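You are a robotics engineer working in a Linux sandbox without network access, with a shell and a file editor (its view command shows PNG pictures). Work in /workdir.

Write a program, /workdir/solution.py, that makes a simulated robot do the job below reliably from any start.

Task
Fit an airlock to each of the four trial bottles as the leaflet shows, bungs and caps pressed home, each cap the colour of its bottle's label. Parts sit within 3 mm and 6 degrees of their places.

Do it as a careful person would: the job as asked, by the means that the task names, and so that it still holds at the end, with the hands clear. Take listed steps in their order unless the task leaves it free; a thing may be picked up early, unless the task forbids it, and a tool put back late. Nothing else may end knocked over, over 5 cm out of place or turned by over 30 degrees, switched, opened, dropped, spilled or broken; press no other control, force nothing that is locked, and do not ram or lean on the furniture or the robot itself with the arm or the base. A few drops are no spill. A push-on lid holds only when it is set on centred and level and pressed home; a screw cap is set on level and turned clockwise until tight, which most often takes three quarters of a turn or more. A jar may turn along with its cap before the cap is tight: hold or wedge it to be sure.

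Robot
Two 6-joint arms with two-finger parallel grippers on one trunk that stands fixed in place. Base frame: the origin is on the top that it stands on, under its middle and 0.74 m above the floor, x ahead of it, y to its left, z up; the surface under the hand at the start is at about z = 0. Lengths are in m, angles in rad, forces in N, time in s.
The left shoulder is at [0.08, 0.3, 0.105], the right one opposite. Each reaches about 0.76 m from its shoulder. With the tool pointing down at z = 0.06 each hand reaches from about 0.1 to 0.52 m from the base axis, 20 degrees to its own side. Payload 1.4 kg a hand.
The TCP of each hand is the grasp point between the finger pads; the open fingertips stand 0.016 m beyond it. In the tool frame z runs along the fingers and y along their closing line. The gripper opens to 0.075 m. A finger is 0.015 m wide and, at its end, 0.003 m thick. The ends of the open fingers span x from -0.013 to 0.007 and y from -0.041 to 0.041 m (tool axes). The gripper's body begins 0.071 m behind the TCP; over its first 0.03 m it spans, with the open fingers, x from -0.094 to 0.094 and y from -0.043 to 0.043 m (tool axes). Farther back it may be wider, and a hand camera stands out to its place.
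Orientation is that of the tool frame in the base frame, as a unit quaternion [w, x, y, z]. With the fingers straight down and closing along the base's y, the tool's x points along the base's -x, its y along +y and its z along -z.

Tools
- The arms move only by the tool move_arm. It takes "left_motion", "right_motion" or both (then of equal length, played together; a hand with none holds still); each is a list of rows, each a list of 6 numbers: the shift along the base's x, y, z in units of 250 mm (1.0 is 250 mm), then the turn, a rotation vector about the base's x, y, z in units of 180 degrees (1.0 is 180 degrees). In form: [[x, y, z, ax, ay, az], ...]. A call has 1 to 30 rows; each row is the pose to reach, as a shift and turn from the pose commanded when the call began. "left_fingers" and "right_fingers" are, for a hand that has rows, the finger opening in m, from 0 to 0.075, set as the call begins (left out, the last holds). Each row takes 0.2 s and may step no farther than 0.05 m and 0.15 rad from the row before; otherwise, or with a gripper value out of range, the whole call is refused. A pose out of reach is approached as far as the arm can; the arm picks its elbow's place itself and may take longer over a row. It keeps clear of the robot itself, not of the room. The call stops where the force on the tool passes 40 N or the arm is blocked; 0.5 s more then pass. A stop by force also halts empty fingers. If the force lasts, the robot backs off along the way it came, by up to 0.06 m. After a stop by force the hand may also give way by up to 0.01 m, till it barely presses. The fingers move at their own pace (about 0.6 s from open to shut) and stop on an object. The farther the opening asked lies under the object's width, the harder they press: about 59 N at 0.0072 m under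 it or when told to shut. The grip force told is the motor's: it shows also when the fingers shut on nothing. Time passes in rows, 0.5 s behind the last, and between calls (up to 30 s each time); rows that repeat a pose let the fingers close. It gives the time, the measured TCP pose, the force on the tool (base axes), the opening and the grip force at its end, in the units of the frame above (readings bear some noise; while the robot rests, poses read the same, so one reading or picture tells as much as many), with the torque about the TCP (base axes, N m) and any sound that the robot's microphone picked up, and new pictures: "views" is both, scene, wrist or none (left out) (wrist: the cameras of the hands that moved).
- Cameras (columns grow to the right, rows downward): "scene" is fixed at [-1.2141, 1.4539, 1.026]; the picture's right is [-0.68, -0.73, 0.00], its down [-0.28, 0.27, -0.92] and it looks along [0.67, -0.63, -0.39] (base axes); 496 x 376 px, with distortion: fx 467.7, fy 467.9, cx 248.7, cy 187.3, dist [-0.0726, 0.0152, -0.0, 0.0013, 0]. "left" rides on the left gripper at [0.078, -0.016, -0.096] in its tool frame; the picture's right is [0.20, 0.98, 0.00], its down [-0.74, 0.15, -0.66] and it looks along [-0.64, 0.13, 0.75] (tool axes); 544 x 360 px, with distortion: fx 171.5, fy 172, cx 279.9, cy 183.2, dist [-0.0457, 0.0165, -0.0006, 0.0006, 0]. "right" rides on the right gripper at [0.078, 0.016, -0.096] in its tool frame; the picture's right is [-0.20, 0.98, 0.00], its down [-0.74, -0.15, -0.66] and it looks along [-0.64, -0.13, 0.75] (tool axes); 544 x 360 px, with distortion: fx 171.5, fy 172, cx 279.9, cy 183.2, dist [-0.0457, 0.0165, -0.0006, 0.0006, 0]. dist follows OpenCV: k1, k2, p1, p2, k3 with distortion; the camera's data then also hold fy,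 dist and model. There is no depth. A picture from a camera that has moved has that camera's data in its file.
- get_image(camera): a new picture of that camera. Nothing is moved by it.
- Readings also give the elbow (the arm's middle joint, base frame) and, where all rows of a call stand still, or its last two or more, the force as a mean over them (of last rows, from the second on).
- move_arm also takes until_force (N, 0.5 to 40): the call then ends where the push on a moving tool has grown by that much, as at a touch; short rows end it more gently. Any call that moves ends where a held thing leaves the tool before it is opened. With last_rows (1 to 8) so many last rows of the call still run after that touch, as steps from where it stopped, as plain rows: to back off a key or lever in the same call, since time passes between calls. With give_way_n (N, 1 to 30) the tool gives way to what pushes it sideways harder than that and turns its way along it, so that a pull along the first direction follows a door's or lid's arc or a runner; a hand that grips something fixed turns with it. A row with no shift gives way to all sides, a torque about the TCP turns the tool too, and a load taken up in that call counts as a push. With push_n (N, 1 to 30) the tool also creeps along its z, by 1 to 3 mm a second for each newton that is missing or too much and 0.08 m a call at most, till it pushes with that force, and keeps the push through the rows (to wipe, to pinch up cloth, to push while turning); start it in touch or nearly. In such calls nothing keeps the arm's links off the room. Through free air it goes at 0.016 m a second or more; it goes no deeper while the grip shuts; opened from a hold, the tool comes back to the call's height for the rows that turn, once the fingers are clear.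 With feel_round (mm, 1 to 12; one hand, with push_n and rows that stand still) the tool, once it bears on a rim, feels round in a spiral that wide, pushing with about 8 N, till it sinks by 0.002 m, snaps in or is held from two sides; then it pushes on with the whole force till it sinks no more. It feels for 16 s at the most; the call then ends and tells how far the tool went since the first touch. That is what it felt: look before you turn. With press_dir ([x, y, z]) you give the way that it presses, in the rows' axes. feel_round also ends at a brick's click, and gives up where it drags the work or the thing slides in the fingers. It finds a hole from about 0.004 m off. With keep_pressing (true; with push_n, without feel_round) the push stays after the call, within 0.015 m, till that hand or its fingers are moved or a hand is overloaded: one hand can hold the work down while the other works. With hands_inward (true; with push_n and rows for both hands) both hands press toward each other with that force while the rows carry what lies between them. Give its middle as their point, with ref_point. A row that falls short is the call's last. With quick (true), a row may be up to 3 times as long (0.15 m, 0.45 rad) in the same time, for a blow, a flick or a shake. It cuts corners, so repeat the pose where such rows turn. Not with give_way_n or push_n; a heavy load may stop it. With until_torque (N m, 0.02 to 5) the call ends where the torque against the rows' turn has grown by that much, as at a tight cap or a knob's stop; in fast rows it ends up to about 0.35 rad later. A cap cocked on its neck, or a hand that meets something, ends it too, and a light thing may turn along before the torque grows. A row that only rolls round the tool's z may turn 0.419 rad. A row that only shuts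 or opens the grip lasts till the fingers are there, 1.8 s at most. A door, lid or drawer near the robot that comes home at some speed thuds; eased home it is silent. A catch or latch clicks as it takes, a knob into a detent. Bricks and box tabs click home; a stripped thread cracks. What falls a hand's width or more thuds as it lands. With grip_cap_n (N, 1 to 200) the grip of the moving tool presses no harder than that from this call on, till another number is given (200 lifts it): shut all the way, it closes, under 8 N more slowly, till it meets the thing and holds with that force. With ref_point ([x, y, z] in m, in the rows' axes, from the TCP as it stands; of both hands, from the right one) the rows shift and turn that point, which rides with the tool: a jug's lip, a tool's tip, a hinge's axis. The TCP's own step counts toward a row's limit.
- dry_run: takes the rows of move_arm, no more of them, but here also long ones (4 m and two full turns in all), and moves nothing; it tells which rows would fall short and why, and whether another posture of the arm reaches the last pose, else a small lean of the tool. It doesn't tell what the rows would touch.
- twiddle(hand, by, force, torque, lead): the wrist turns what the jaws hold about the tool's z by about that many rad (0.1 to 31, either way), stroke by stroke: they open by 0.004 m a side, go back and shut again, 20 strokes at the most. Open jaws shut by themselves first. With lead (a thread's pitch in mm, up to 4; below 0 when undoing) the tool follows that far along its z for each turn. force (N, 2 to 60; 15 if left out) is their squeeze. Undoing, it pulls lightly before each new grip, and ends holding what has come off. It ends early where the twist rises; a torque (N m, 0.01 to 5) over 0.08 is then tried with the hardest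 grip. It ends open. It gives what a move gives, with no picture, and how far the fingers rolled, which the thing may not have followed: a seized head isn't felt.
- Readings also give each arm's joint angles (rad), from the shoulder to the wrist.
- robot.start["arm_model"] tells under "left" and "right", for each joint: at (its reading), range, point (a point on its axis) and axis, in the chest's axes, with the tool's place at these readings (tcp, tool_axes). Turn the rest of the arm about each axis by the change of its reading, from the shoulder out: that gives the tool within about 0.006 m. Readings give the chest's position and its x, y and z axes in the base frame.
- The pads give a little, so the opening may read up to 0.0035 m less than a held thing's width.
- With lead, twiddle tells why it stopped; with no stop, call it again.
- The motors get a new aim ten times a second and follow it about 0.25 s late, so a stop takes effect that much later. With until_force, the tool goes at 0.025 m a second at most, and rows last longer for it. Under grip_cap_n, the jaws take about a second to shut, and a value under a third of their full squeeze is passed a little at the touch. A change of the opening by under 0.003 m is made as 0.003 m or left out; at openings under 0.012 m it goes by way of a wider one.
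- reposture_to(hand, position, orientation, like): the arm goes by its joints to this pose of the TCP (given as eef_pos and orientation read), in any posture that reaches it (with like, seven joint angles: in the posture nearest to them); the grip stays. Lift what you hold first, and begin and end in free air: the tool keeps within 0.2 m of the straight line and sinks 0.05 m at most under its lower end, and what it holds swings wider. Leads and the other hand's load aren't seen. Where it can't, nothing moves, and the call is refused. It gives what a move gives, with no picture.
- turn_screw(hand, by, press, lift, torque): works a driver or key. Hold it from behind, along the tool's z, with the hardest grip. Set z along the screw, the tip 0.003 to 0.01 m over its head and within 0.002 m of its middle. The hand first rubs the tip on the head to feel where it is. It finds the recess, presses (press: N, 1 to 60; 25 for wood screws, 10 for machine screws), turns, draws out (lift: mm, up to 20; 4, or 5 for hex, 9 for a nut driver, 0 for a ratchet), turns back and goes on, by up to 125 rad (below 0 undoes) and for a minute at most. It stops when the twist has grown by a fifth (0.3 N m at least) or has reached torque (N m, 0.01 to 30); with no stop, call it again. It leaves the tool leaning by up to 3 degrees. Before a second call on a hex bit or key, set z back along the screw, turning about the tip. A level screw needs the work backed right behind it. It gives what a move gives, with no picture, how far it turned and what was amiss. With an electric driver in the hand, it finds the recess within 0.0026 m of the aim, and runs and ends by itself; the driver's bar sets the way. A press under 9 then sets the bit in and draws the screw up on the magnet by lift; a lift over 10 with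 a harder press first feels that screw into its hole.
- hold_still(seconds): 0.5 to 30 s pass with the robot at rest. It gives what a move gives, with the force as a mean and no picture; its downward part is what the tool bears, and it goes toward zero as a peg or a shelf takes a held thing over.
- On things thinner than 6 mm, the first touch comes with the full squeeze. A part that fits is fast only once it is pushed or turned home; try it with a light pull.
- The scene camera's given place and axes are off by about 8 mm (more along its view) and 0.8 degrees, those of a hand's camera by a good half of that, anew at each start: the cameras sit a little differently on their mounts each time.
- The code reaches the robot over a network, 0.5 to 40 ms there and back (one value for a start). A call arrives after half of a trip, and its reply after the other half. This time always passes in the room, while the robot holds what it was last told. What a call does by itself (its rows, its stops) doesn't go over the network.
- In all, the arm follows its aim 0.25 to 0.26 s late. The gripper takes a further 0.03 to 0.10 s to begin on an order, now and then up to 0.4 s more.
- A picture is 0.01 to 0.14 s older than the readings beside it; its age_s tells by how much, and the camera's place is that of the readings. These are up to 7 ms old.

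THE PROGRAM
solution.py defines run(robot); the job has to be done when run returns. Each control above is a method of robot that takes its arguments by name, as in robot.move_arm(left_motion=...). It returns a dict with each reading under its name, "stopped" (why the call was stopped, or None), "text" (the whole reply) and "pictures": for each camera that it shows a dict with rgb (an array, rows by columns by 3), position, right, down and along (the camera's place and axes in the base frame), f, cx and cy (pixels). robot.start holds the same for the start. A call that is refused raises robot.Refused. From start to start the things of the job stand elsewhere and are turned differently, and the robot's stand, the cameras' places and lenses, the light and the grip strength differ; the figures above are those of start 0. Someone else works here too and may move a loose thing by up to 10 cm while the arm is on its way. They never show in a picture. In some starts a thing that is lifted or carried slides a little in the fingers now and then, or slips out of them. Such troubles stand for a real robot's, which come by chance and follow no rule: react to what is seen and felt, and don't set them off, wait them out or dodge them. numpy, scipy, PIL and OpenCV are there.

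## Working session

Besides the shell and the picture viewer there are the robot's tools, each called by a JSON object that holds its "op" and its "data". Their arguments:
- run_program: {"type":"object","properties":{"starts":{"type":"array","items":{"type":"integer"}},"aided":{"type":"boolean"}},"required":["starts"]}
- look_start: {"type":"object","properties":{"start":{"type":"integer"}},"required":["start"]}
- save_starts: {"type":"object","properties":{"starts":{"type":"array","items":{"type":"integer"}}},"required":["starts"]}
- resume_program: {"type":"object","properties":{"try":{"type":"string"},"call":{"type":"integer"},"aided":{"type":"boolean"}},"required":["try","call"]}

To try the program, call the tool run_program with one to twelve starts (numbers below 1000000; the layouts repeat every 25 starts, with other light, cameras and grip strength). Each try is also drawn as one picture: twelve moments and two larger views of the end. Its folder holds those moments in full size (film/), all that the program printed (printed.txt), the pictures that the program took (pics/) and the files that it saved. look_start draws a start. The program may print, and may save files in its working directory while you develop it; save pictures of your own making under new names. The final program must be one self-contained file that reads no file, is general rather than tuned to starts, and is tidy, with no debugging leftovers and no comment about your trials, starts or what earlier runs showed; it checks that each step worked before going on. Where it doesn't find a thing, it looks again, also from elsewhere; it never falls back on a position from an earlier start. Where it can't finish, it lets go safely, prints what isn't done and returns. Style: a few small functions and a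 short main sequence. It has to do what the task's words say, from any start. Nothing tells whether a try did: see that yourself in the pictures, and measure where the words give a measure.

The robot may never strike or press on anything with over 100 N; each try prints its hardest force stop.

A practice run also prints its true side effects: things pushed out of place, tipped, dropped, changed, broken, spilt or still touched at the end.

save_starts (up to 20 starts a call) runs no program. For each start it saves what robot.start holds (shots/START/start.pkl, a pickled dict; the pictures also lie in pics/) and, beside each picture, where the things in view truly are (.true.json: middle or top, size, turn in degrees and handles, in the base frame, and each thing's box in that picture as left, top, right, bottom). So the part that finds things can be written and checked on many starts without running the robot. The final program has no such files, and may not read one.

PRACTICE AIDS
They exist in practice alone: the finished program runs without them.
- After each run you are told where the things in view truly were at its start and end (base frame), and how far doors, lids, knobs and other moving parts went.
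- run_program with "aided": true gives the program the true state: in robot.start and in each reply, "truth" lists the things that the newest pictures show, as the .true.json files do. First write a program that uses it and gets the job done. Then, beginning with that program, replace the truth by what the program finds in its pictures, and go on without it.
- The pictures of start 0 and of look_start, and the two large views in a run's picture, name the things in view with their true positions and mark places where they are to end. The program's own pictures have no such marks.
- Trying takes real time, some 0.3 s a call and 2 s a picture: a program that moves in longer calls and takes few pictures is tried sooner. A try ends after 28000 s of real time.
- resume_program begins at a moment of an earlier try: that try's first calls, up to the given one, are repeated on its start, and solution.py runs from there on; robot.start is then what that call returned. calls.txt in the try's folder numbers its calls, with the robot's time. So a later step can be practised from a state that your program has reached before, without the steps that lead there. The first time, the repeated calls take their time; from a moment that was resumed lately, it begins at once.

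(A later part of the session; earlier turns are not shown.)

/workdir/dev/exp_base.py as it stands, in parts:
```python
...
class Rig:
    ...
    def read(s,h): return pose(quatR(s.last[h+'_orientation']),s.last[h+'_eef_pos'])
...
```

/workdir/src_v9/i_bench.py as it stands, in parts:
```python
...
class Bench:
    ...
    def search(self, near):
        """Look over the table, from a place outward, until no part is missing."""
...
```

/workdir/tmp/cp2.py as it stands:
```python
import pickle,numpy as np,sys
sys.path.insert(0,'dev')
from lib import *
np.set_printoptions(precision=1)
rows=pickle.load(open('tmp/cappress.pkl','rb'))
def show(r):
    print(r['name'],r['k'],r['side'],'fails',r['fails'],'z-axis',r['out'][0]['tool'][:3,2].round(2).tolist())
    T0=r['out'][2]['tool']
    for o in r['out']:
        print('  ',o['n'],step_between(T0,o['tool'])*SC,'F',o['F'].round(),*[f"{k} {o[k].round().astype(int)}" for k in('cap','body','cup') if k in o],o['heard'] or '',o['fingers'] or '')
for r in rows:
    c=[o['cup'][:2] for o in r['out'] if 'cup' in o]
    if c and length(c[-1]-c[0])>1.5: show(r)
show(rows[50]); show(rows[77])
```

{"op": "run_program", "data": {"starts": [403,405,406,412,413,414,415,416,417,418,419,420], "aided": true}}

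```text
start 403: the program ran to its end; ended at 1383 s after 699 calls; force stops 0; side effects: none; picture: runs/044_start403/film.png
truly, at the start (base frame, m): airlock body middle [0.523, 0.321, 0.046], turned 179.0 degrees; airlock body middle [0.338, 0.347, 0.026], turned 140.0 degrees; airlock body middle [0.206, 0.267, 0.026], turned -40.0 degrees; inner cup middle [0.416, -0.353, 0.01], turned -6.0 degrees; airlock body middle [0.453, 0.383, 0.026], turned -99.0 degrees; inner cup middle [0.415, -0.218, 0.028], turned -52.0 degrees; bored bung middle [0.271, 0.452, 0.015], turned 172.0 degrees; red airlock cap middle [0.399, -0.278, 0.017], turned 115.0 degrees; bored bung middle [0.389, 0.457, 0.016], turned 128.0 degrees; yellow airlock cap middle [0.33, -0.315, 0.017], turned -84.0 degrees; bored bung middle [0.261, 0.27, 0.025], turned -5.0 degrees; bored bung middle [0.222, 0.427, 0.025], turned -94.0 degrees; blue airlock cap middle [0.314, -0.179, 0.017], turned 102.0 degrees; black work board middle [0.355, 0.05, 0.018], turned -90.0 degrees; yeast trial stand middle [0.295, 0.05, 0.078], turned -90.0 degrees; airlock leaflet middle [0.625, 0.05, 0.133], turned -90.0 degrees
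truly, at the end (base frame, m): airlock body middle [0.295, 0.09, 0.181], turned 64.0 degrees; inner cup middle [0.295, 0.089, 0.197], turned -77.0 degrees; inner cup middle [0.293, 0.171, 0.197], turned 63.0 degrees; airlock body middle [0.295, 0.17, 0.181], turned 80.0 degrees; bored bung middle [0.295, 0.17, 0.146], turned -21.0 degrees; red airlock cap middle [0.295, 0.17, 0.224], turned 112.0 degrees; bored bung middle [0.295, 0.01, 0.146], turned -63.0 degrees; yellow airlock cap middle [0.295, 0.09, 0.224], turned -19.0 degrees; bored bung middle [0.295, 0.09, 0.146], turned 80.0 degrees; green airlock cap middle [0.295, 0.01, 0.224], turned 83.0 degrees; blue airlock cap middle [0.295, -0.07, 0.224], turned 29.0 degrees; yeast trial stand middle [0.295, 0.05, 0.078], turned -90.0 degrees
calls 699 time 1383 cpu 95 fitted 16

start 405: the program ran to its end; ended at 1243 s after 628 calls; force stops 0; side effects: none; picture: runs/044_start405/film.png
truly, at the start (base frame, m): airlock body middle [0.242, 0.317, 0.026], turned -70.0 degrees; inner cup middle [0.218, -0.206, 0.028], turned 117.0 degrees; airlock body middle [0.335, 0.317, 0.026], turned -100.0 degrees; inner cup middle [0.392, -0.414, 0.028], turned 98.0 degrees; airlock body middle [0.465, 0.175, 0.056], turned -90.0 degrees; inner cup middle [0.454, -0.317, 0.028], turned 108.0 degrees; airlock body middle [0.36, 0.207, 0.037], turned -25.0 degrees; inner cup middle [0.286, -0.35, 0.028], turned -15.0 degrees; bored bung middle [0.544, 0.324, 0.015], turned -84.0 degrees; red airlock cap middle [0.377, -0.281, 0.017], turned 135.0 degrees; bored bung middle [0.282, 0.213, 0.025], turned 2.0 degrees; yellow airlock cap middle [0.452, -0.441, 0.013], turned -34.0 degrees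; bored bung middle [0.46, 0.323, 0.025], turned 108.0 degrees; green airlock cap middle [0.247, -0.41, 0.017], turned -168.0 degrees; bored bung middle [0.341, 0.236, 0.025], turned 147.0 degrees; blue airlock cap middle [0.464, -0.375, 0.017], turned 13.0 degrees
truly, at the end (base frame, m): airlock body middle [0.295, 0.07, 0.181], turned 106.0 degrees; inner cup middle [0.295, 0.07, 0.197], turned 169.0 degrees; airlock body middle [0.295, -0.09, 0.181], turned 77.0 degrees; inner cup middle [0.294, -0.09, 0.197], turned -83.0 degrees; airlock body middle [0.295, -0.17, 0.181], turned -55.0 degrees; inner cup middle [0.295, -0.17, 0.197], turned -112.0 degrees; airlock body middle [0.295, -0.01, 0.181], turned -120.0 degrees; inner cup middle [0.295, -0.009, 0.197], turned 34.0 degrees; bored bung middle [0.295, 0.07, 0.146], turned -75.0 degrees; red airlock cap middle [0.295, 0.07, 0.224], turned 107.0 degrees; bored bung middle [0.295, -0.17, 0.146], turned 28.0 degrees; yellow airlock cap middle [0.295, -0.01, 0.224], turned 70.0 degrees; bored bung middle [0.295, -0.09, 0.146], turned 42.0 degrees; green airlock cap middle [0.295, -0.09, 0.224], turned -128.0 degrees; bored bung middle [0.295, -0.01, 0.146], turned 169.0 degrees; blue airlock cap middle [0.295, -0.17, 0.224], turned -37.0 degrees
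calls 628 time 1243 cpu 100 fitted 16

start 406: the program ran to its end; ended at 1183 s after 616 calls; force stops 0; side effects: none; picture: runs/044_start406/film.png
truly, at the start (base frame, m): airlock body middle [0.215, 0.416, 0.026], turned 65.0 degrees; inner cup middle [0.387, -0.19, 0.028], turned 146.0 degrees; airlock body middle [0.306, 0.408, 0.026], turned 3.0 degrees; inner cup middle [0.309, -0.18, 0.028], turned -85.0 degrees; inner cup middle [0.286, -0.224, 0.028], turned 163.0 degrees; airlock body middle [0.497, 0.368, 0.026], turned -120.0 degrees; inner cup middle [0.218, -0.064, 0.028], turned 59.0 degrees; bored bung middle [0.364, 0.448, 0.015], turned -148.0 degrees; red airlock cap middle [0.465, -0.175, 0.017], turned -90.0 degrees; bored bung middle [0.329, 0.291, 0.025], turned -101.0 degrees; yellow airlock cap middle [0.243, -0.32, 0.017], turned 39.0 degrees; bored bung middle [0.417, 0.459, 0.016], turned -180.0 degrees; green airlock cap middle [0.483, -0.296, 0.017], turned -144.0 degrees; bored bung middle [0.201, 0.161, 0.025], turned -71.0 degrees; blue airlock cap middle [0.404, -0.253, 0.017], turned -128.0 degrees; black work board middle [0.355, 0.05, 0.018], turned -90.0 degrees
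truly, at the end (base frame, m): airlock body middle [0.295, 0.01, 0.181], turned 80.0 degrees; inner cup middle [0.296, -0.07, 0.197], turned 176.0 degrees; airlock body middle [0.295, -0.07, 0.181], turned 90.0 degrees; inner cup middle [0.296, 0.09, 0.197], turned -136.0 degrees; airlock body middle [0.295, 0.17, 0.181], turned -104.0 degrees; inner cup middle [0.295, 0.01, 0.197], turned -156.0 degrees; airlock body middle [0.295, 0.09, 0.181], turned 1.0 degrees; inner cup middle [0.295, 0.17, 0.197], turned 97.0 degrees; bored bung middle [0.295, 0.09, 0.146], turned 164.0 degrees; red airlock cap middle [0.295, 0.17, 0.224], turned 4.0 degrees; bored bung middle [0.295, 0.01, 0.146], turned -24.0 degrees; yellow airlock cap middle [0.295, 0.09, 0.224], turned 155.0 degrees; bored bung middle [0.295, 0.17, 0.146], turned -168.0 degrees; green airlock cap middle [0.295, 0.01, 0.224], turned -156.0 degrees; bored bung middle [0.295, -0.07, 0.146], turned -152.0 degrees; blue airlock cap middle [0.295, -0.07, 0.224], turned -105.0 degrees
calls 616 time 1183 cpu 99 fitted 16

start 412: the program ran to its end; ended at 1103 s after 569 calls; force stops 0; side effects: none; picture: runs/044_start412/film.png
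truly, at the start (base frame, m): airlock body middle [0.137, 0.211, 0.046], turned -14.0 degrees; inner cup middle [0.166, -0.175, 0.028], turned 157.0 degrees; airlock body middle [0.47, 0.21, 0.046], turned 20.0 degrees; inner cup middle [0.194, -0.364, 0.028], turned -115.0 degrees; airlock body middle [0.436, 0.31, 0.026], turned -70.0 degrees; inner cup middle [0.443, -0.401, 0.028], turned 146.0 degrees; airlock body middle [0.157, 0.118, 0.026], turned 1.0 degrees; inner cup middle [0.219, -0.41, 0.028], turned -22.0 degrees; bored bung middle [0.171, 0.304, 0.025], turned 75.0 degrees; red airlock cap middle [0.35, -0.277, 0.017], turned -144.0 degrees; bored bung middle [0.354, 0.31, 0.025], turned -56.0 degrees; yellow airlock cap middle [0.203, -0.27, 0.017], turned 60.0 degrees; bored bung middle [0.309, 0.24, 0.025], turned -152.0 degrees; green airlock cap middle [0.358, -0.407, 0.017], turned -41.0 degrees; bored bung middle [0.287, 0.313, 0.025], turned 69.0 degrees; blue airlock cap middle [0.272, -0.343, 0.017], turned -88.0 degrees
truly, at the end (base frame, m): airlock body middle [0.245, -0.17, 0.181], turned -58.0 degrees; inner cup middle [0.245, -0.09, 0.197], turned -113.0 degrees; airlock body middle [0.245, -0.09, 0.181], turned -33.0 degrees; inner cup middle [0.244, 0.07, 0.197], turned -66.0 degrees; airlock body middle [0.245, -0.01, 0.181], turned -25.0 degrees; inner cup middle [0.246, -0.172, 0.197], turned -123.0 degrees; airlock body middle [0.245, 0.07, 0.181], turned 58.0 degrees; inner cup middle [0.246, -0.009, 0.197], turned 67.0 degrees; bored bung middle [0.245, 0.07, 0.146], turned -180.0 degrees; red airlock cap middle [0.245, 0.07, 0.224], turned -113.0 degrees; bored bung middle [0.245, -0.09, 0.146], turned -136.0 degrees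; yellow airlock cap middle [0.245, -0.01, 0.224], turned 62.0 degrees; bored bung middle [0.245, -0.01, 0.146], turned 118.0 degrees; green airlock cap middle [0.245, -0.09, 0.224], turned 29.0 degrees; bored bung middle [0.245, -0.17, 0.146], turned 23.0 degrees; blue airlock cap middle [0.245, -0.17, 0.224], turned -125.0 degrees
calls 569 time 1103 cpu 92 fitted 16

start 413: the program ran to its end; ended at 1119 s after 566 calls; force stops 0; side effects: none; picture: runs/044_start413/film.png
truly, at the start (base frame, m): airlock body middle [0.252, 0.413, 0.026], turned 47.0 degrees; inner cup middle [0.226, -0.255, 0.028], turned 24.0 degrees; airlock body middle [0.375, 0.446, 0.017], turned 20.0 degrees; inner cup middle [0.461, -0.329, 0.028], turned -155.0 degrees; airlock body middle [0.31, 0.344, 0.026], turned -169.0 degrees; inner cup middle [0.215, -0.162, 0.028], turned 13.0 degrees; airlock body middle [0.447, 0.52, 0.017], turned -85.0 degrees; inner cup middle [0.308, -0.305, 0.028], turned -107.0 degrees; bored bung middle [0.217, 0.153, 0.025], turned 100.0 degrees; red airlock cap middle [0.188, -0.105, 0.014], turned -140.0 degrees; bored bung middle [0.513, 0.383, 0.025], turned -5.0 degrees; yellow airlock cap middle [0.471, -0.199, 0.017], turned -64.0 degrees; bored bung middle [0.297, 0.269, 0.025], turned 58.0 degrees; green airlock cap middle [0.333, -0.243, 0.017], turned -25.0 degrees; bored bung middle [0.312, 0.447, 0.015], turned -5.0 degrees; blue airlock cap middle [0.514, -0.304, 0.017], turned -2.0 degrees
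truly, at the end (base frame, m): airlock body middle [0.295, 0.09, 0.181], turned 56.0 degrees; airlock body middle [0.295, 0.01, 0.181], turned -74.0 degrees; airlock body middle [0.295, 0.17, 0.181], turned 111.0 degrees; inner cup middle [0.295, 0.089, 0.197], turned -25.0 degrees; airlock body middle [0.295, -0.07, 0.181], turned 28.0 degrees; inner cup middle [0.295, 0.169, 0.197], turned -118.0 degrees; bored bung middle [0.295, 0.01, 0.146], turned -25.0 degrees; red airlock cap middle [0.295, 0.17, 0.224], turned 157.0 degrees; bored bung middle [0.295, -0.07, 0.146], turned -99.0 degrees; yellow airlock cap middle [0.295, 0.09, 0.224], turned -85.0 degrees; bored bung middle [0.295, 0.09, 0.146], turned 96.0 degrees; green airlock cap middle [0.295, 0.01, 0.224], turned 32.0 degrees; bored bung middle [0.295, 0.17, 0.146], turned -142.0 degrees; blue airlock cap middle [0.295, -0.07, 0.224], turned -52.0 degrees; yeast trial stand middle [0.295, 0.05, 0.078], turned -90.0 degrees; black work board middle [0.355, 0.05, 0.018], turned -90.0 degrees
calls 566 time 1119 cpu 93 fitted 16

start 414: the program ran to its end; ended at 1211 s after 612 calls; force stops 0; side effects: none; picture: runs/044_start414/film.png
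truly, at the start (base frame, m): airlock body middle [0.245, 0.441, 0.046], turned 173.0 degrees; inner cup middle [0.176, -0.163, 0.01], turned -87.0 degrees; airlock body middle [0.391, 0.382, 0.026], turned 98.0 degrees; inner cup middle [0.328, -0.288, 0.028], turned -39.0 degrees; airlock body middle [0.205, 0.273, 0.026], turned 25.0 degrees; inner cup middle [0.398, -0.349, 0.01], turned -1.0 degrees; airlock body middle [0.331, 0.396, 0.026], turned 148.0 degrees; inner cup middle [0.408, -0.282, 0.028], turned -127.0 degrees; bored bung middle [0.174, 0.188, 0.015], turned 72.0 degrees; red airlock cap middle [0.464, -0.234, 0.017], turned 69.0 degrees; bored bung middle [0.207, 0.347, 0.025], turned 45.0 degrees; yellow airlock cap middle [0.389, -0.211, 0.017], turned 149.0 degrees; bored bung middle [0.327, 0.308, 0.025], turned 127.0 degrees; green airlock cap middle [0.314, -0.227, 0.017], turned -121.0 degrees; bored bung middle [0.474, 0.419, 0.025], turned -177.0 degrees; blue airlock cap middle [0.472, -0.32, 0.017], turned 25.0 degrees
truly, at the end (base frame, m): airlock body middle [0.295, -0.07, 0.181], turned 137.0 degrees; inner cup middle [0.295, 0.09, 0.197], turned 158.0 degrees; airlock body middle [0.295, 0.17, 0.181], turned 5.0 degrees; airlock body middle [0.295, 0.09, 0.181], turned 115.0 degrees; inner cup middle [0.295, 0.17, 0.197], turned 95.0 degrees; airlock body middle [0.295, 0.01, 0.181], turned 60.0 degrees; bored bung middle [0.295, 0.17, 0.146], turned -102.0 degrees; red airlock cap middle [0.295, 0.17, 0.224], turned 54.0 degrees; bored bung middle [0.295, -0.07, 0.146], turned -67.0 degrees; yellow airlock cap middle [0.295, 0.09, 0.224], turned -142.0 degrees; bored bung middle [0.295, 0.09, 0.146], turned 4.0 degrees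; green airlock cap middle [0.295, 0.01, 0.224], turned -68.0 degrees; bored bung middle [0.295, 0.01, 0.146], turned 81.0 degrees; blue airlock cap middle [0.295, -0.07, 0.224], turned 45.0 degrees; yeast trial stand middle [0.295, 0.05, 0.078], turned -90.0 degrees
calls 612 time 1211 cpu 99 fitted 16

start 415: the program ran to its end; ended at 1222 s after 634 calls; force stops 0; side effects: none; picture: runs/044_start415/film.png
truly, at the start (base frame, m): airlock body middle [0.307, 0.223, 0.026], turned -59.0 degrees; inner cup middle [0.172, -0.119, 0.01], turned 91.0 degrees; inner cup middle [0.307, -0.315, 0.028], turned 118.0 degrees; airlock body middle [0.465, 0.225, 0.056], turned -90.0 degrees; inner cup middle [0.234, -0.307, 0.028], turned -174.0 degrees; airlock body middle [0.576, 0.332, 0.017], turned -39.0 degrees; inner cup middle [0.243, -0.24, 0.028], turned -99.0 degrees; red airlock cap middle [0.369, -0.268, 0.017], turned 130.0 degrees; bored bung middle [0.201, 0.148, 0.025], turned 109.0 degrees; yellow airlock cap middle [0.244, -0.364, 0.017], turned -8.0 degrees; bored bung middle [0.313, 0.345, 0.025], turned 178.0 degrees; green airlock cap middle [0.207, -0.172, 0.017], turned -70.0 degrees; bored bung middle [0.415, 0.334, 0.025], turned -159.0 degrees; blue airlock cap middle [0.391, -0.362, 0.017], turned 42.0 degrees; black work board middle [0.355, 0.0, 0.018], turned -90.0 degrees; airlock leaflet middle [0.63, -0.11, 0.133], turned -90.0 degrees
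truly, at the end (base frame, m): airlock body middle [0.295, 0.12, 0.181], turned -165.0 degrees; inner cup middle [0.295, 0.12, 0.197], turned -37.0 degrees; airlock body middle [0.295, -0.12, 0.181], turned 109.0 degrees; airlock body middle [0.295, -0.04, 0.181], turned -70.0 degrees; airlock body middle [0.295, 0.04, 0.181], turned -137.0 degrees; inner cup middle [0.294, 0.04, 0.197], turned -139.0 degrees; bored bung middle [0.295, 0.12, 0.146], turned -66.0 degrees; red airlock cap middle [0.295, 0.12, 0.224], turned 99.0 degrees; bored bung middle [0.295, -0.12, 0.146], turned 98.0 degrees; yellow airlock cap middle [0.295, 0.04, 0.224], turned 21.0 degrees; bored bung middle [0.295, -0.04, 0.146], turned 73.0 degrees; green airlock cap middle [0.295, -0.04, 0.224], turned 3.0 degrees; bored bung middle [0.295, 0.04, 0.146], turned 35.0 degrees; blue airlock cap middle [0.295, -0.12, 0.224], turned 78.0 degrees
calls 634 time 1222 cpu 110 fitted 16

start 416: the program ran to its end; ended at 1231 s after 616 calls; force stops 0; side effects: none; picture: runs/044_start416/film.png
truly, at the start (base frame, m): airlock body middle [0.429, 0.392, 0.026], turned 121.0 degrees; inner cup middle [0.258, -0.213, 0.028], turned 54.0 degrees; airlock body middle [0.301, 0.278, 0.026], turned 22.0 degrees; inner cup middle [0.408, -0.171, 0.028], turned 31.0 degrees; airlock body middle [0.498, 0.325, 0.026], turned 3.0 degrees; inner cup middle [0.264, -0.313, 0.028], turned -107.0 degrees; airlock body middle [0.354, 0.443, 0.046], turned 121.0 degrees; inner cup middle [0.251, -0.167, 0.028], turned 117.0 degrees; bored bung middle [0.206, -0.07, 0.025], turned -57.0 degrees; red airlock cap middle [0.478, -0.211, 0.017], turned 49.0 degrees; bored bung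 middle [0.24, 0.288, 0.025], turned -49.0 degrees; yellow airlock cap middle [0.472, -0.339, 0.014], turned 111.0 degrees; bored bung middle [0.199, 0.417, 0.025], turned -74.0 degrees; green airlock cap middle [0.364, -0.338, 0.014], turned -66.0 degrees; bored bung middle [0.342, 0.337, 0.025], turned 120.0 degrees; blue airlock cap middle [0.395, -0.245, 0.017], turned -90.0 degrees
truly, at the end (base frame, m): airlock body middle [0.295, 0.01, 0.181], turned 47.0 degrees; inner cup middle [0.295, 0.089, 0.197], turned 4.0 degrees; airlock body middle [0.295, 0.09, 0.181], turned 109.0 degrees; airlock body middle [0.295, 0.17, 0.181], turned 62.0 degrees; airlock body middle [0.295, -0.07, 0.181], turned 151.0 degrees; inner cup middle [0.295, 0.17, 0.197], turned 55.0 degrees; bored bung middle [0.295, 0.17, 0.146], turned -121.0 degrees; red airlock cap middle [0.295, 0.17, 0.224], turned 27.0 degrees; bored bung middle [0.295, 0.09, 0.146], turned -89.0 degrees; yellow airlock cap middle [0.295, 0.09, 0.224], turned -90.0 degrees; bored bung middle [0.295, -0.07, 0.146], turned 102.0 degrees; green airlock cap middle [0.295, 0.01, 0.224], turned 73.0 degrees; bored bung middle [0.295, 0.01, 0.146], turned 17.0 degrees; blue airlock cap middle [0.295, -0.07, 0.224], turned -70.0 degrees; yeast trial stand middle [0.295, 0.05, 0.078], turned -90.0 degrees; black work board middle [0.355, 0.05, 0.018], turned -90.0 degrees
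calls 616 time 1231 cpu 121 fitted 16

start 417: the program ran to its end; ended at 1335 s after 663 calls; force stops 0; side effects: none; picture: runs/044_start417/film.png
truly, at the start (base frame, m): airlock body middle [0.273, 0.321, 0.026], turned 47.0 degrees; inner cup middle [0.26, -0.152, 0.028], turned -121.0 degrees; airlock body middle [0.219, 0.41, 0.026], turned 32.0 degrees; inner cup middle [0.44, -0.355, 0.019], turned -48.0 degrees; airlock body middle [0.446, 0.436, 0.046], turned 117.0 degrees; inner cup middle [0.247, -0.234, 0.028], turned 108.0 degrees; airlock body middle [0.579, 0.319, 0.017], turned -63.0 degrees; inner cup middle [0.233, -0.314, 0.028], turned -15.0 degrees; bored bung middle [0.336, 0.378, 0.025], turned 171.0 degrees; red airlock cap middle [0.205, -0.065, 0.017], turned 67.0 degrees; bored bung middle [0.173, 0.241, 0.015], turned -77.0 degrees; yellow airlock cap middle [0.376, -0.179, 0.017], turned 95.0 degrees; bored bung middle [0.513, 0.365, 0.025], turned -98.0 degrees; green airlock cap middle [0.51, -0.296, 0.017], turned 15.0 degrees; bored bung middle [0.167, 0.326, 0.015], turned 128.0 degrees; blue airlock cap middle [0.331, -0.3, 0.017], turned -173.0 degrees
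truly, at the end (base frame, m): airlock body middle [0.295, 0.09, 0.181], turned 95.0 degrees; inner cup middle [0.295, 0.169, 0.197], turned -120.0 degrees; airlock body middle [0.295, 0.01, 0.181], turned -9.0 degrees; inner cup middle [0.296, 0.01, 0.197], turned 134.0 degrees; airlock body middle [0.295, -0.07, 0.181], turned 140.0 degrees; inner cup middle [0.294, 0.089, 0.197], turned -161.0 degrees; airlock body middle [0.295, 0.17, 0.181], turned -90.0 degrees; inner cup middle [0.294, -0.071, 0.197], turned 135.0 degrees; bored bung middle [0.295, -0.07, 0.146], turned 73.0 degrees; red airlock cap middle [0.295, 0.17, 0.224], turned 11.0 degrees; bored bung middle [0.295, 0.09, 0.146], turned 154.0 degrees; yellow airlock cap middle [0.295, 0.09, 0.224], turned 71.0 degrees; bored bung middle [0.295, 0.01, 0.146], turned 152.0 degrees; green airlock cap middle [0.295, 0.01, 0.224], turned 11.0 degrees; bored bung middle [0.295, 0.17, 0.146], turned -137.0 degrees; blue airlock cap middle [0.295, -0.07, 0.224], turned -173.0 degrees
calls 663 time 1335 cpu 123 fitted 16

start 418: the program ran to its end; ended at 1159 s after 582 calls; force stops 0; side effects: none; picture: runs/044_start418/film.png
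truly, at the start (base frame, m): airlock body middle [0.494, 0.301, 0.026], turned 23.0 degrees; inner cup middle [0.328, -0.452, 0.01], turned 3.0 degrees; airlock body middle [0.53, 0.183, 0.017], turned 112.0 degrees; inner cup middle [0.255, -0.408, 0.028], turned 117.0 degrees; airlock body middle [0.247, 0.228, 0.026], turned 74.0 degrees; inner cup middle [0.313, -0.366, 0.028], turned -41.0 degrees; airlock body middle [0.465, 0.245, 0.056], turned -90.0 degrees; inner cup middle [0.199, -0.212, 0.028], turned -13.0 degrees; bored bung middle [0.301, 0.297, 0.025], turned -167.0 degrees; red airlock cap middle [0.465, -0.275, 0.017], turned -90.0 degrees; bored bung middle [0.421, 0.326, 0.025], turned -12.0 degrees; yellow airlock cap middle [0.487, -0.417, 0.017], turned 35.0 degrees; bored bung middle [0.315, 0.175, 0.025], turned -90.0 degrees; green airlock cap middle [0.318, -0.285, 0.017], turned 10.0 degrees; bored bung middle [0.364, 0.213, 0.025], turned 175.0 degrees; blue airlock cap middle [0.393, -0.402, 0.017], turned -74.0 degrees
truly, at the end (base frame, m): airlock body middle [0.295, -0.01, 0.181], turned 67.0 degrees; inner cup middle [0.296, 0.071, 0.197], turned 134.0 degrees; airlock body middle [0.295, 0.07, 0.181], turned 25.0 degrees; inner cup middle [0.295, -0.09, 0.197], turned -115.0 degrees; airlock body middle [0.295, -0.09, 0.181], turned 74.0 degrees; inner cup middle [0.295, -0.169, 0.197], turned 7.0 degrees; airlock body middle [0.295, -0.17, 0.181], turned -157.0 degrees; inner cup middle [0.295, -0.01, 0.197], turned 27.0 degrees; bored bung middle [0.295, -0.09, 0.146], turned 91.0 degrees; red airlock cap middle [0.295, 0.07, 0.224], turned -43.0 degrees; bored bung middle [0.295, -0.17, 0.146], turned -37.0 degrees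; yellow airlock cap middle [0.295, -0.01, 0.224], turned 103.0 degrees; bored bung middle [0.295, -0.01, 0.146], turned -96.0 degrees; green airlock cap middle [0.295, -0.09, 0.224], turned -18.0 degrees; bored bung middle [0.295, 0.07, 0.146], turned 80.0 degrees; blue airlock cap middle [0.295, -0.17, 0.224], turned -70.0 degrees
calls 582 time 1159 cpu 92 fitted 16

start 419: the program ran to its end; ended at 1273 s after 639 calls; force stops 0; side effects: none; picture: runs/044_start419/film.png
truly, at the start (base frame, m): airlock body middle [0.211, 0.105, 0.026], turned 144.0 degrees; inner cup middle [0.217, -0.247, 0.028], turned 53.0 degrees; airlock body middle [0.24, 0.31, 0.026], turned 175.0 degrees; inner cup middle [0.347, -0.273, 0.028], turned 122.0 degrees; airlock body middle [0.242, 0.166, 0.026], turned -136.0 degrees; inner cup middle [0.229, -0.41, 0.028], turned 128.0 degrees; airlock body middle [0.487, 0.329, 0.026], turned -22.0 degrees; inner cup middle [0.423, -0.413, 0.028], turned 132.0 degrees; bored bung middle [0.319, 0.203, 0.025], turned -30.0 degrees; red airlock cap middle [0.323, -0.399, 0.017], turned -28.0 degrees; bored bung middle [0.294, 0.297, 0.025], turned 52.0 degrees; yellow airlock cap middle [0.291, -0.299, 0.017], turned 82.0 degrees; bored bung middle [0.509, 0.234, 0.025], turned 1.0 degrees; green airlock cap middle [0.228, -0.327, 0.017], turned -152.0 degrees; blue airlock cap middle [0.458, -0.28, 0.017], turned -165.0 degrees; yeast trial stand middle [0.295, -0.05, 0.078], turned -90.0 degrees
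truly, at the end (base frame, m): airlock body middle [0.295, -0.011, 0.181], turned 60.0 degrees; inner cup middle [0.294, 0.069, 0.197], turned 12.0 degrees; airlock body middle [0.295, -0.17, 0.181], turned 46.0 degrees; inner cup middle [0.296, -0.01, 0.197], turned 52.0 degrees; airlock body middle [0.295, 0.07, 0.181], turned -26.0 degrees; inner cup middle [0.296, -0.09, 0.197], turned -172.0 degrees; airlock body middle [0.295, -0.09, 0.181], turned 76.0 degrees; inner cup middle [0.294, -0.17, 0.197], turned -89.0 degrees; bored bung middle [0.295, -0.09, 0.146], turned -33.0 degrees; red airlock cap middle [0.295, 0.07, 0.224], turned 6.0 degrees; bored bung middle [0.295, -0.17, 0.146], turned 25.0 degrees; yellow airlock cap middle [0.295, -0.011, 0.224], turned 79.0 degrees; bored bung middle [0.295, -0.01, 0.146], turned -90.0 degrees; green airlock cap middle [0.295, -0.09, 0.224], turned -163.0 degrees; bored bung middle [0.295, 0.07, 0.146], turned -17.0 degrees; blue airlock cap middle [0.295, -0.17, 0.224], turned -146.0 degrees
calls 639 time 1273 cpu 107 fitted 16

start 420: the program ran to its end; ended at 1372 s after 680 calls; force stops 0; side effects: none; picture: runs/044_start420/film.png
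truly, at the start (base frame, m): airlock body middle [0.339, 0.388, 0.026], turned -8.0 degrees; inner cup middle [0.239, -0.237, 0.028], turned -39.0 degrees; airlock body middle [0.553, 0.373, 0.017], turned -58.0 degrees; inner cup middle [0.207, -0.096, 0.028], turned -153.0 degrees; airlock body middle [0.562, 0.335, 0.017], turned -54.0 degrees; inner cup middle [0.397, -0.194, 0.028], turned -6.0 degrees; airlock body middle [0.514, 0.456, 0.026], turned -60.0 degrees; inner cup middle [0.551, -0.264, 0.01], turned 93.0 degrees; bored bung middle [0.28, 0.335, 0.025], turned -168.0 degrees; red airlock cap middle [0.407, -0.292, 0.013], turned 137.0 degrees; bored bung middle [0.218, 0.434, 0.025], turned 42.0 degrees; yellow airlock cap middle [0.257, -0.29, 0.014], turned -1.0 degrees; bored bung middle [0.322, 0.464, 0.025], turned -168.0 degrees; green airlock cap middle [0.513, -0.172, 0.017], turned -150.0 degrees; bored bung middle [0.172, 0.361, 0.015], turned -96.0 degrees; blue airlock cap middle [0.188, -0.022, 0.014], turned -11.0 degrees
truly, at the end (base frame, m): airlock body middle [0.295, 0.06, 0.181], turned 63.0 degrees; inner cup middle [0.296, 0.14, 0.197], turned 40.0 degrees; airlock body middle [0.295, 0.14, 0.181], turned -85.0 degrees; airlock body middle [0.295, 0.22, 0.181], turned -143.0 degrees; airlock body middle [0.295, -0.02, 0.181], turned 77.0 degrees; inner cup middle [0.295, 0.221, 0.197], turned 146.0 degrees; bored bung middle [0.295, 0.14, 0.146], turned -168.0 degrees; red airlock cap middle [0.295, 0.22, 0.224], turned -84.0 degrees; bored bung middle [0.295, 0.06, 0.146], turned -129.0 degrees; yellow airlock cap middle [0.295, 0.14, 0.224], turned 144.0 degrees; bored bung middle [0.295, -0.02, 0.146], turned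 -148.0 degrees; green airlock cap middle [0.295, 0.06, 0.224], turned -162.0 degrees; bored bung middle [0.295, 0.22, 0.146], turned 119.0 degrees; blue airlock cap middle [0.295, -0.02, 0.224], turned -86.0 degrees; yeast trial stand middle [0.295, 0.1, 0.078], turned -90.0 degrees; black work board middle [0.355, 0.1, 0.018], turned -90.0 degrees
calls 680 time 1372 cpu 122 fitted 16
```

```bash
cd /workdir && export PYTHONPATH=dev:$PYTHONPATH; python3 tmp/capmove.py 044; grep -H TROUBLE runs/044*/trace.txt | cut -c10-140; python3 tmp/cappress.py 044 && python3 tmp/cp2.py 2>&1 | head -40
```

```text
044_start415 2 [0. 1.] [-1.  1.] fails 2 regrip 0 c 574 
044_start417 1 [ 1. -2.] [-1. -1.] fails 0 regrip 0 c 631 
044_start420 0 [0. 0.] [0. 1.] fails 4 regrip 0 c 677 
45 [0.39, 0.47] [14 25  7  2] [0.0, 1.0, 1.4, 2.2]
start403/trace.txt:c595 t1177 TROUBLE the right arm was held up: stopped in row 10 (right hand): the held thing left the tool; the 
start403/trace.txt:c668 t1311 TROUBLE there is no free way for the left arm
start405/trace.txt:c230 t451 TROUBLE the body is not where it was seen
start405/trace.txt:c566 t1115 TROUBLE the cap is not where it was seen
start413/trace.txt:c114 t230 TROUBLE the bung is not where it was seen
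start414/trace.txt:c111 t209 TROUBLE the bung is not where it was seen
start415/trace.txt:c288 t568 TROUBLE the body is not where it was seen
start416/trace.txt:c593 t1164 TROUBLE there is no free way for the left arm
start416/trace.txt:c593 t1164 TROUBLE there is no free way for the left arm
start416/trace.txt:c593 t1164 TROUBLE there is no free way for the left arm
48
044_start417 1 right fails 0 z-axis [0.25, 0.66, -0.71]
   623 [ 0.5 -0.7 13.9 -0.1 -0.1 -0.5] F [0. 0. 2.] cap [  1   0 239   1] body [  0   0 181   0] cup [  1  -2 197   0]  
   624 [ 0.6 -0.1  0.1  0.  -0.1 -0.3] F [0. 0. 1.] cap [  1   1 225   0] body [  0   0 181   1] cup [  1  -1 197   1]  
   625 [0. 0. 0. 0. 0. 0.] F [1. 1. 1.] cap [  1   1 225   0] body [  0   0 181   0] cup [  0  -1 197   0]  
   626 [-1.1 -2.4 -3.6 -0.7  0.3  0. ] F [ 1.  1. 10.] cap [  0   0 225   0] body [  0   0 181   0] cup [  0  -1 197   0]  
   627 [-1.4 -2.7 -6.  -1.2  0.5  0. ] F [-1. -1. 16.] cap [  0   0 224   0] body [  0   0 181   0] cup [  0  -1 197   0] snap 
   628 [-1.   0.1 -1.3  0.2  0.1  0. ] F [-1. -1. -2.] cap [  1   0 224   0] body [  0   0 181   0] cup [ -1  -1 197   0]  
   629 [-1.6 -0.3 -1.7  0.1  0.2  0.3] F [-1. -1. -0.] cap [  0   0 224   0] body [  0   0 181   0] cup [ -1  -1 197   0]  0.05260000000000001
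   630 [-2.  -0.9 15.2  0.2  0.1  0.3] F [-1. -1. -2.] cap [  0   0 224   0] body [  0   0 181   0] cup [ -1  -1 197   0]  
Traceback (most recent call last):
  File "/workdir/tmp/cp2.py", line 14, in <module>
    show(rows[50]); show(rows[77])
         ~~~~^^^^
IndexError: list index out of range
```

```bash
cd /workdir && export PYTHONPATH=dev:$PYTHONPATH && sed -n '/^c57[0-9]/,$p' runs/044_start416/trace.txt | cut -c1-170; echo; sed -n '/^c65[0-9]/,$p' runs/044_start403/trace.txt | cut -c1-170; echo; grep -E "OFFSET|FLICK|mouth|FIT cup" runs/044_start417/trace.txt; cat src/f_routes.py src/i_bench.py
```

```text
c576 t1130   slide True [0.8 0.3 1.4]/1 [ 1.  -0.3  1.3]/1
c579 t1136   press True snap 10:223/11 15:220/16 0:225/-1
c582 t1140 FIT yellow True
c582 t1140 plan right red [ 122.8 -260.1   16.5] tilt 0 pitch 50 merit 0.48 goal
c586 t1147   close True 0.82 err [ 1.4 -1.5 -0.5] tilt 0.2/0 true [ 123. -261.   17.]
c589 t1153   grab w 40.0 g 25
c593 t1164   view left 0.11 [-58.5  88.2  98.8] dq 3.6
c593 t1164 TROUBLE there is no free way for the left arm
c593 t1164   view left 0.09 [-63.9  91.6  77.1] dq 3.2
c593 t1164 TROUBLE there is no free way for the left arm
c593 t1164   view left 0.17 [-66.6 102.1  99.4] dq 4.0
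c593 t1164 TROUBLE there is no free way for the left arm
c595 t1182   view left 0.22 [-94.5  58.2  92.8] dq 3.8
c601 t1197   hand 2 1.41/1.36 [-0.5 -0.2 -0.3  1.2] err [-0.6  0.   1. ] tilt 4.1/1 true [-59. 120. 239.]
c605 t1205   slide True [0.4 0.1 2.4]/1 [ 0.8 -0.2  2.5]/2
c608 t1212   press True snap 10:222/11 15:218/17 0:225/1
c611 t1216 FIT red True

c651 t1279   press True snap 10:223/10 15:221/15 20:214/20 0:225/2
c654 t1283 FIT yellow True
c654 t1283 plan right red [  44.5 -327.8   16.5] tilt 0 pitch 50 merit 0.61 goal
c658 t1290   close True 0.85 err [ 0.9 -0.8 -0.5] tilt 0.1/0 true [  44. -328.   17.]
c663 t1299   grab w 39.8 g 28
c668 t1311   view left 0.08 [-89.8 103.2  58.1] dq 3.4
c668 t1311 TROUBLE there is no free way for the left arm
c668 t1311   view left 0.09 [-87.7  67.9  88.8] dq 3.6
c676 t1337   hand 2 1.33/1.28 [-0.1  0.5 -0.8  1.4] err [0.  0.2 0.6] tilt 3.1/1 true [-61. 121. 242.]
c689 t1359   slide True [0.3 0.6 2.4]/2 [-1.  -0.6  1.5]/-3
c692 t1366   press True snap 10:221/11 15:218/15 0:224/1
c695 t1369 FIT red True

c403 t825   mouth [-0.2  0. ] 0.94
c403 t825   OFFSET [-0.2  0. ] true [  0.  -0. 197.]
c403 t825 FIT cup True
c438 t897   mouth [1.4 0.2] 0.61
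c438 t897   OFFSET [1.4 0.2] true [  2.   0. 197.]
c438 t897   FLICK right 1.00
c459 t941   mouth [0.4 0.2] 0.93
c459 t941   OFFSET [0.4 0.2] true [  1.   0. 197.]
c459 t941 FIT cup True
c499 t1018   mouth [ 0.4 -1.2] 0.76
c499 t1018   OFFSET [ 0.4 -1.2] true [  1.  -2. 197.]
c499 t1018 FIT cup True
c537 t1092   mouth [-0.2 -0.6] 0.95
c537 t1092   OFFSET [-0.2 -0.6] true [  0.  -1. 197.]
c537 t1092 FIT cup True
# ---------------------------------------------------------------------------- routes


def free_lines(arm, starts, ends, scene, margins):
    """Which straight lines in joint space keep their distance; it may be less at their two ends."""
    starts, ends = np.broadcast_arrays(starts, ends)
    span = np.abs(ends - starts) @ [0.45, 0.45, 0.35, 0.25, 0.18, 0.12]
    share = np.linspace(0, 1, int(span.max() / 0.025) + 3)
    along = span[:, None] * share
    needed = np.minimum(margins[0] + 0.08 * along, margins[1] + 0.08 * (span[:, None] - along)).clip(None, 0.018)
    joints = starts[:, None] + share[:, None] * (ends - starts)[:, None]
    slack = joint_slack(joints)
    within = slack >= np.minimum(slack[:, :1], slack[:, -1:]).clip(None, 0.1) - 0.05
    return (within & (arm.clearance(joints, scene) >= needed)).all(1)


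def connect(arm, start, goal, scene):
    """Joint angles to pass from start to goal, found among random stops in between; none if the way is barred."""
    first, last = arm.clearance(np.array([start, goal]), scene) - 0.002
    if free_lines(arm, start[None], goal, scene, (first, last))[0]:
        return [goal]
    for spread in (0.2, 0.35, 0.6, 0.25, 0.45, 0.8):
        stops = start + RANDOM.uniform(0, 1, (300, 1)) * (goal - start) + RANDOM.normal(0, spread, (300, 6))
        stops = stops.clip(JOINT_LOW + 0.12, JOINT_HIGH - 0.12)
        stops = stops[(arm.clearance(stops, scene) > 0.025) & (joint_slack(stops) > 0.11)]
        stops = stops[np.argsort(length(stops - start) + length(stops - goal))[:60]]
        if not len(stops):
            continue
        early = free_lines(arm, start, stops, scene, (first, 1))
        late = free_lines(arm, stops, goal, scene, (1, last))
        if (early & late).any():
            return [stops[np.argmax(early & late)], goal]
        for stop in stops[early][:8] if late.any() else []:
            joined = free_lines(arm, stop, stops[late][:12], scene, (1, 1))
            if joined.any():
                return [stop, stops[late][np.argmax(joined)], goal]
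    return []


def way_out(arm, joints, scene):
    """The nearest roomy joint angles that a free line from these leads to."""
    stops = joints + RANDOM.normal(0, 1, (3000, 6)) * RANDOM.uniform(0.05, 0.3, (3000, 1))
    stops = stops[np.argsort(length(stops - joints) - 40 * arm.clearance(stops, scene))[:300]]
    free = free_lines(arm, joints, stops, scene, (arm.clearance(joints, scene) - 0.002, 1))
    return stops[free.argmax()] if free.any() else joints


def route(arm, goal, scene):
    """Stops on a free way to the goal, which first leads out of tight spots at its ends if need be."""
    if stops := connect(arm, arm.joints, goal, scene):
        return stops
    start, end = way_out(arm, arm.joints, scene), way_out(arm, goal, scene)
    stops = connect(arm, start, end, scene)
    return stops and [start, *stops, goal]


def follow(arm, stops):
    if not stops:
        raise Trouble(f"there is no free way for the {arm.side} arm")
    for joints in stops:
        if np.abs(joints - arm.joints).max() > 0.02:
            arm.swing(joints)
# ---------------------------------------------------------------------------- the bench

SEARCH_PLACES = [np.array([x, y, 0.02]) for x in (-0.19, 0.08) for y in (-0.42, -0.26, -0.09, 0.09, 0.26, 0.42)]
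ROUND_ABOUT = 0.012 * np.vstack([np.zeros(3), np.eye(3), -np.eye(3)])


class Bench:
    """What is known of the arms, the furniture and the parts."""

    def __init__(self, robot):
        self.arms = left, right = Arm(robot, "left"), Arm(robot, "right")
        left.other, right.other = right, left
        self.fixtures, self.loose, self.fitted, self.not_there = list(FURNITURE), [], [], []
        self.backdrops = [WALLS]    # what pale parts are hard to make out against
        self.strictness = 1.0       # lowered whenever a whole search fails

    def survey(self):
        """Calibrate both arms and find the parts. Returns the colours of the labels."""
        views = [view for arm in self.arms for view in self.take_bearings(arm)]
        self.backdrops.append(find_leaflet(views, Scene(FURNITURE)))
        self.fixtures.append(self.backdrops[-1])
        for _ in range(2):
            self.find_missing(views)
        return read_labels(views, Scene(FURNITURE))

    def take_bearings(self, arm):
        views, scene = look_round(arm), Scene(FURNITURE)
        arm.model.find_board(views)
        arm.model.fit(views, [MAT, RACK, BLOCK], scene, [28, 22, 16, 12], keep=False)
        arm.model.fit(views, LANDMARKS, scene, [9, 6, 4, 3, 2, 2])
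        arm.table_colour = table_colour(views, scene)
        for view in views:
            view.table_colour = arm.table_colour
        foot = arm.model.foot[:3, 3] * [1, 1, 0]
        self.fixtures.append(Thing(cone(0, 0.15, 0.055) + box(0.045, 0.105, 0, 0.025), frame(foot)))
        self.fixtures.append(Thing(cone(0, 0.9, 0.04), frame(foot - arm.foot)))
        return views

    def things(self, *but):
        """All that stands on the table."""
        return self.fixtures + [part for part in self.loose + self.fitted if part not in but]

    def around(self, arm, *but):
        """All that an arm has to keep clear of."""
        return self.things(*but) + [arm.other.as_thing()]

    def landmarks(self):
        return LANDMARKS + [part for part in self.fitted if part.kind in (BUNG, BODY)]

    def fitted_at(self, place):
        """The parts that are fitted to the bottle under a place, by kind."""
        return {part.kind: part for part in self.fitted if length((part.place - place)[:2]) < 0.02}

    def missing(self):
        wanted = list(ALL_PARTS)
        for part in self.loose + self.fitted + [arm.load for arm in self.arms if arm.load]:
            wanted.remove((part.kind, part.colour))
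        return wanted

    def find_missing(self, views):
        found = find_parts(self.missing(), views, self.things() + self.not_there, 0.33 * self.strictness)
        for part in found:
            if part.kind is CUP:
                part.sure = turn_closed_end_up(part, views, Scene(self.things())) > 1 and part.axis[2] > 0.9
        self.loose += found

    def search(self, near):
        """Look over the table, from a place outward, until no part is missing."""
        views = []
        for place in [near] + sorted(SEARCH_PLACES, key=lambda place: length(place - near)):
            if not self.missing():
                return
            views += self.look_at(place, UP, 0.22)
            if len(views) > 1:
                self.find_missing(views)
        self.not_there, self.strictness = [], max(0.85 * self.strictness, 0.6)

    def go(self, arm, joints):
        """Bring the arm to these joint angles, after the other arm has made way if it must."""
        if joint_slack(joints) < -0.03:
            raise Trouble(f"the {arm.side} arm cannot reach that far")
        line = np.linspace(arm.joints, joints, 12)[1:]
        crowded = arm.clearance(line, Scene([arm.other.as_thing()])).min() < 0.015
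        stops = [] if crowded else route(arm, joints, Scene(self.around(arm)))
        if not stops:
            self.park(arm.other)
            stops = route(arm, joints, Scene(self.around(arm)))
        if not stops:
            raise arm.held_up(joints, "there is no free way")
        follow(arm, stops)

    def park(self, arm):
        follow(arm, route(arm, posture(arm, REST), Scene(self.around(arm))))

    def back_off(self, arm):
        """Draw the hand out straight: upward with a load, else on the line that gets it clear soonest."""
        tool, share = arm.tool, np.linspace(0, 1, 5)[:, None]
        ways = np.vstack([UP] if arm.load else [share * UP - (1 - share) * tool[:3, 2], tool[:3, 0], tool[:3, 0] + UP])
        lines = shifted(tool, unit(ways)[:, None] * np.arange(0, 0.08, 0.005)[:, None])
        joints = arm.model.joints(lines)
        room = arm.clearance(joints, Scene(self.around(arm)))
        room = np.where(joint_slack(joints) > 0, room.clip(None, 0.019), -0.02)
        best = np.argmax(room.sum(1) + 10 * room[:, 1:9].min(1))
        if room[best].argmax():
            arm.glide(lines[best, room[best].argmax()])

    def look(self, arm):
        view = arm.look()
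        held = [part for each in self.arms for part in each.held()]
        arm.model.fit([view], self.landmarks(), Scene(self.around(arm) + held), [4, 3, 2, 2])
        return view

    def viewpoint(self, arm, place, axis, distance, subject, earlier):
        """A merit and joint angles for a clear view of a place: slanting down, about along the axis,
        and from another side than the earlier views.
        """
        ways, rolls = unit(RANDOM.normal(0, 1, (8000, 3)) + UP), RANDOM.uniform(-np.pi, np.pi, (8000, 1))
        cameras = frame_along(place + ways * distance * RANDOM.uniform(0.9, 1.7, (8000, 1)), -ways)
        cameras[:, :3, :3] @= turn(rolls * UP) @ turn([-0.45, 0, 0])
        joints = np.vstack([arm.joints, arm.model.joints(cameras @ inverse(arm.model.mount))])
        joints = joints[arm.readiness(joints) > 0.5]
        cameras = arm.model.camera(joints)
        sight, travel = cameras[:, :3, 3] - place, length(joints - arm.joints)
        aside = unit(carry(inverse(cameras), place[None])[:, 0]) - [0, -0.435, 0.9]
        merit = (ramp(length(aside * [0.5, 1, 1]), 0.22, 0.12)
                 * ramp(np.abs(unit(sight) @ axis), 0.1, 0.75) * ramp(np.abs(unit(sight)[:, 2] - 0.6), 0.6, 0.15)
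                 * ramp(np.abs(length(sight) - distance), 0.35, 0.02) * ramp(travel, 12, 0))
        for view in earlier:
            merit *= 0.1 + 0.9 * ramp(length(unit(sight) - unit(view.eye - place)), 0.15, 0.8)
        best, screens = np.argsort(-merit)[:600], Scene(self.around(arm, subject))
        scene = Scene(self.around(arm) + [Thing(arm.other.as_thing().shape, frame(-LIFT * UP))])
        merit = merit[best] * ramp(arm.clearance(joints[best], scene), 0.02, 0.03)
        merit *= np.mean([~screens.hides(point, cameras[best, :3, 3]) for point in place + ROUND_ABOUT], 0) ** 2
        merit *= 1 - 0.6 * Scene(self.backdrops).hides(place, place - sight[best] * place[2] / sight[best, 2:])
        return merit.max(), joints[best[merit.argmax()]]

    def nearer_first(self, place):
        return sorted(self.arms, key=lambda arm: length(arm.model.foot[:3, 3] - place))

    def look_at(self, place, axis, distance, subject=None, earlier=()):
        """A picture of a place by the nearer empty hand that can get a good one, if any can."""
        for arm, avoided in itertools.product(self.nearer_first(place), (earlier, earlier, ())):
            merit, joints = (0, None) if arm.load else self.viewpoint(arm, place, axis, distance, subject, avoided)
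            if merit > 0.04:
                with suppress(Trouble):
                    follow(arm, route(arm, joints, Scene(self.around(arm))))
                    return [self.look(arm)]
        return []
```

```bash
cd /workdir && export PYTHONPATH=dev:$PYTHONPATH && cat > tmp/gain.py <<'E'
import glob,re,numpy as np
M=[];last=[]
for f in sorted(glob.glob('runs/03[678]*/trace.txt')+glob.glob('runs/044*/trace.txt')):
    L=open(f).read().splitlines()
    for i,l in enumerate(L):
        m=re.search(r'OFFSET \[(.*?)\] true \[(.*?)\]',l)
        if m:
            a=np.array(m[1].split(),float); b=np.array(m[2].split(),float)[:2]
            M.append(np.r_[a,b,'FIT' in L[i+1], float(L[i-1].split()[-1]) if 'mouth' in L[i-1] else 0])
M=np.array(M); print(len(M))
for k in (0,1):
    print('axis',k,np.polyfit(M[:,k],M[:,2+k],1).round(2),'resid',np.std(M[:,2+k]-M[:,k]).round(2))
    for v in range(-3,4):
        s=M[M[:,2+k]==v,k]
        if len(s): print('  true',v,len(s),s.mean().round(2),s.std().round(2),s.min(),s.max())
r=np.hypot(M[:,0],M[:,1]); print(np.histogram(r,[0,.3,.5,.7,.9,1.1,1.3,1.6,2,2.5,3,4])[0])
print('accepted',np.histogram(r[M[:,4]>0],[0,.3,.5,.7,.9,1.1,1.3,1.6,2,2.5,3,4])[0])
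E
python3 tmp/gain.py; grep -n "def cup_in_mouth" -A32 src/*.py | cut -d- -f3- | cut -c1-140
```

```text
266
axis 0 [0.89 0.28] resid 0.47
  true -3 1 -3.0 0.0 -3.0 -3.0
  true -2 10 -2.08 0.2 -2.4 -1.8
  true -1 51 -1.09 0.33 -1.8 -0.6
  true 0 126 -0.29 0.52 -5.0 0.6
  true 1 66 0.52 0.34 0.0 1.6
  true 2 11 1.35 0.64 -0.4 2.0
  true 3 1 2.8 0.0 2.8 2.8
axis 1 [ 0.93 -0.16] resid 0.46
  true -3 4 -2.6 0.47 -3.0 -1.8
  true -2 15 -1.47 0.32 -2.0 -1.0
  true -1 53 -0.63 0.35 -1.4 0.2
  true 0 123 0.12 0.5 -4.4 0.8
  true 1 58 1.0 0.39 0.2 1.6
  true 2 13 2.0 0.35 1.4 2.6
[29 38 28 46 20 23 23 26 20  7  4]
accepted [29 38 28 46 20 23  0  0  0  0  0]
src/d_parts.py:235:def cup_in_mouth(view, mouth):
    """How far off the axis the bright top of a cup shows through the mouth of its body, and how clearly."""
    spokes, offset = turn(np.radians(np.arange(0, 360, 6))[:, None] * UP)[:, 0], np.zeros(3)
    top = mouth - CUP_DEPTH * UP
    for reach in (0.004, 0.001):
        rim = top + offset + 0.01 * spokes
        crossing = rim + (view.eye - rim) * CUP_DEPTH / (view.eye - top)[2]
        seen = (length(crossing - mouth) < 0.0125) & view.shows(view.project(rim))
        offsets = offset + np.mgrid[-reach:reach:0.0002, -reach:reach:0.0002, 0:1].reshape(3, -1).T
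        inner, outer = (pick_pixels(view.image, view.project(top + offsets[:, None] + radius * spokes)).mean(-1)
                        for radius in (0.0093, 0.0107))
        scores = np.tanh((inner - outer) / 30) @ seen / max(seen.sum(), 15)
        scores *= length(offsets) < 0.004
        offset = offsets[scores.argmax()]
    return offset, scores.max()


def read_labels(views, scene):
    """The colours of the bottles' labels, in the order of NECKS."""
    around = np.array([[0.036 * np.cos(t), 0.036 * np.sin(t), -depth]
                       for t in np.arange(0, 2 * np.pi, 0.15) for depth in np.arange(0.05, 0.12, 0.004)])
    shares = np.zeros((len(NECKS), len(CAP_COLOURS)))
    for (i, neck), view in itertools.product(enumerate(NECKS), views):
        seen = view.sees(neck + around, scene) & (dot(unit(view.eye - neck - around), around * [1, 1, 0]) > 0.018)
        shares[i] += [pick_pixels(view.likeness(c), view.project(neck + around))[0] @ seen for c in CAP_COLOURS]
    shares = (shares + 1) / (shares + 1).sum(0)
    order = max(itertools.permutations(range(len(NECKS))), key=lambda order: shares[range(len(NECKS)), order].sum())
    return [CAP_COLOURS[i] for i in order]
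```

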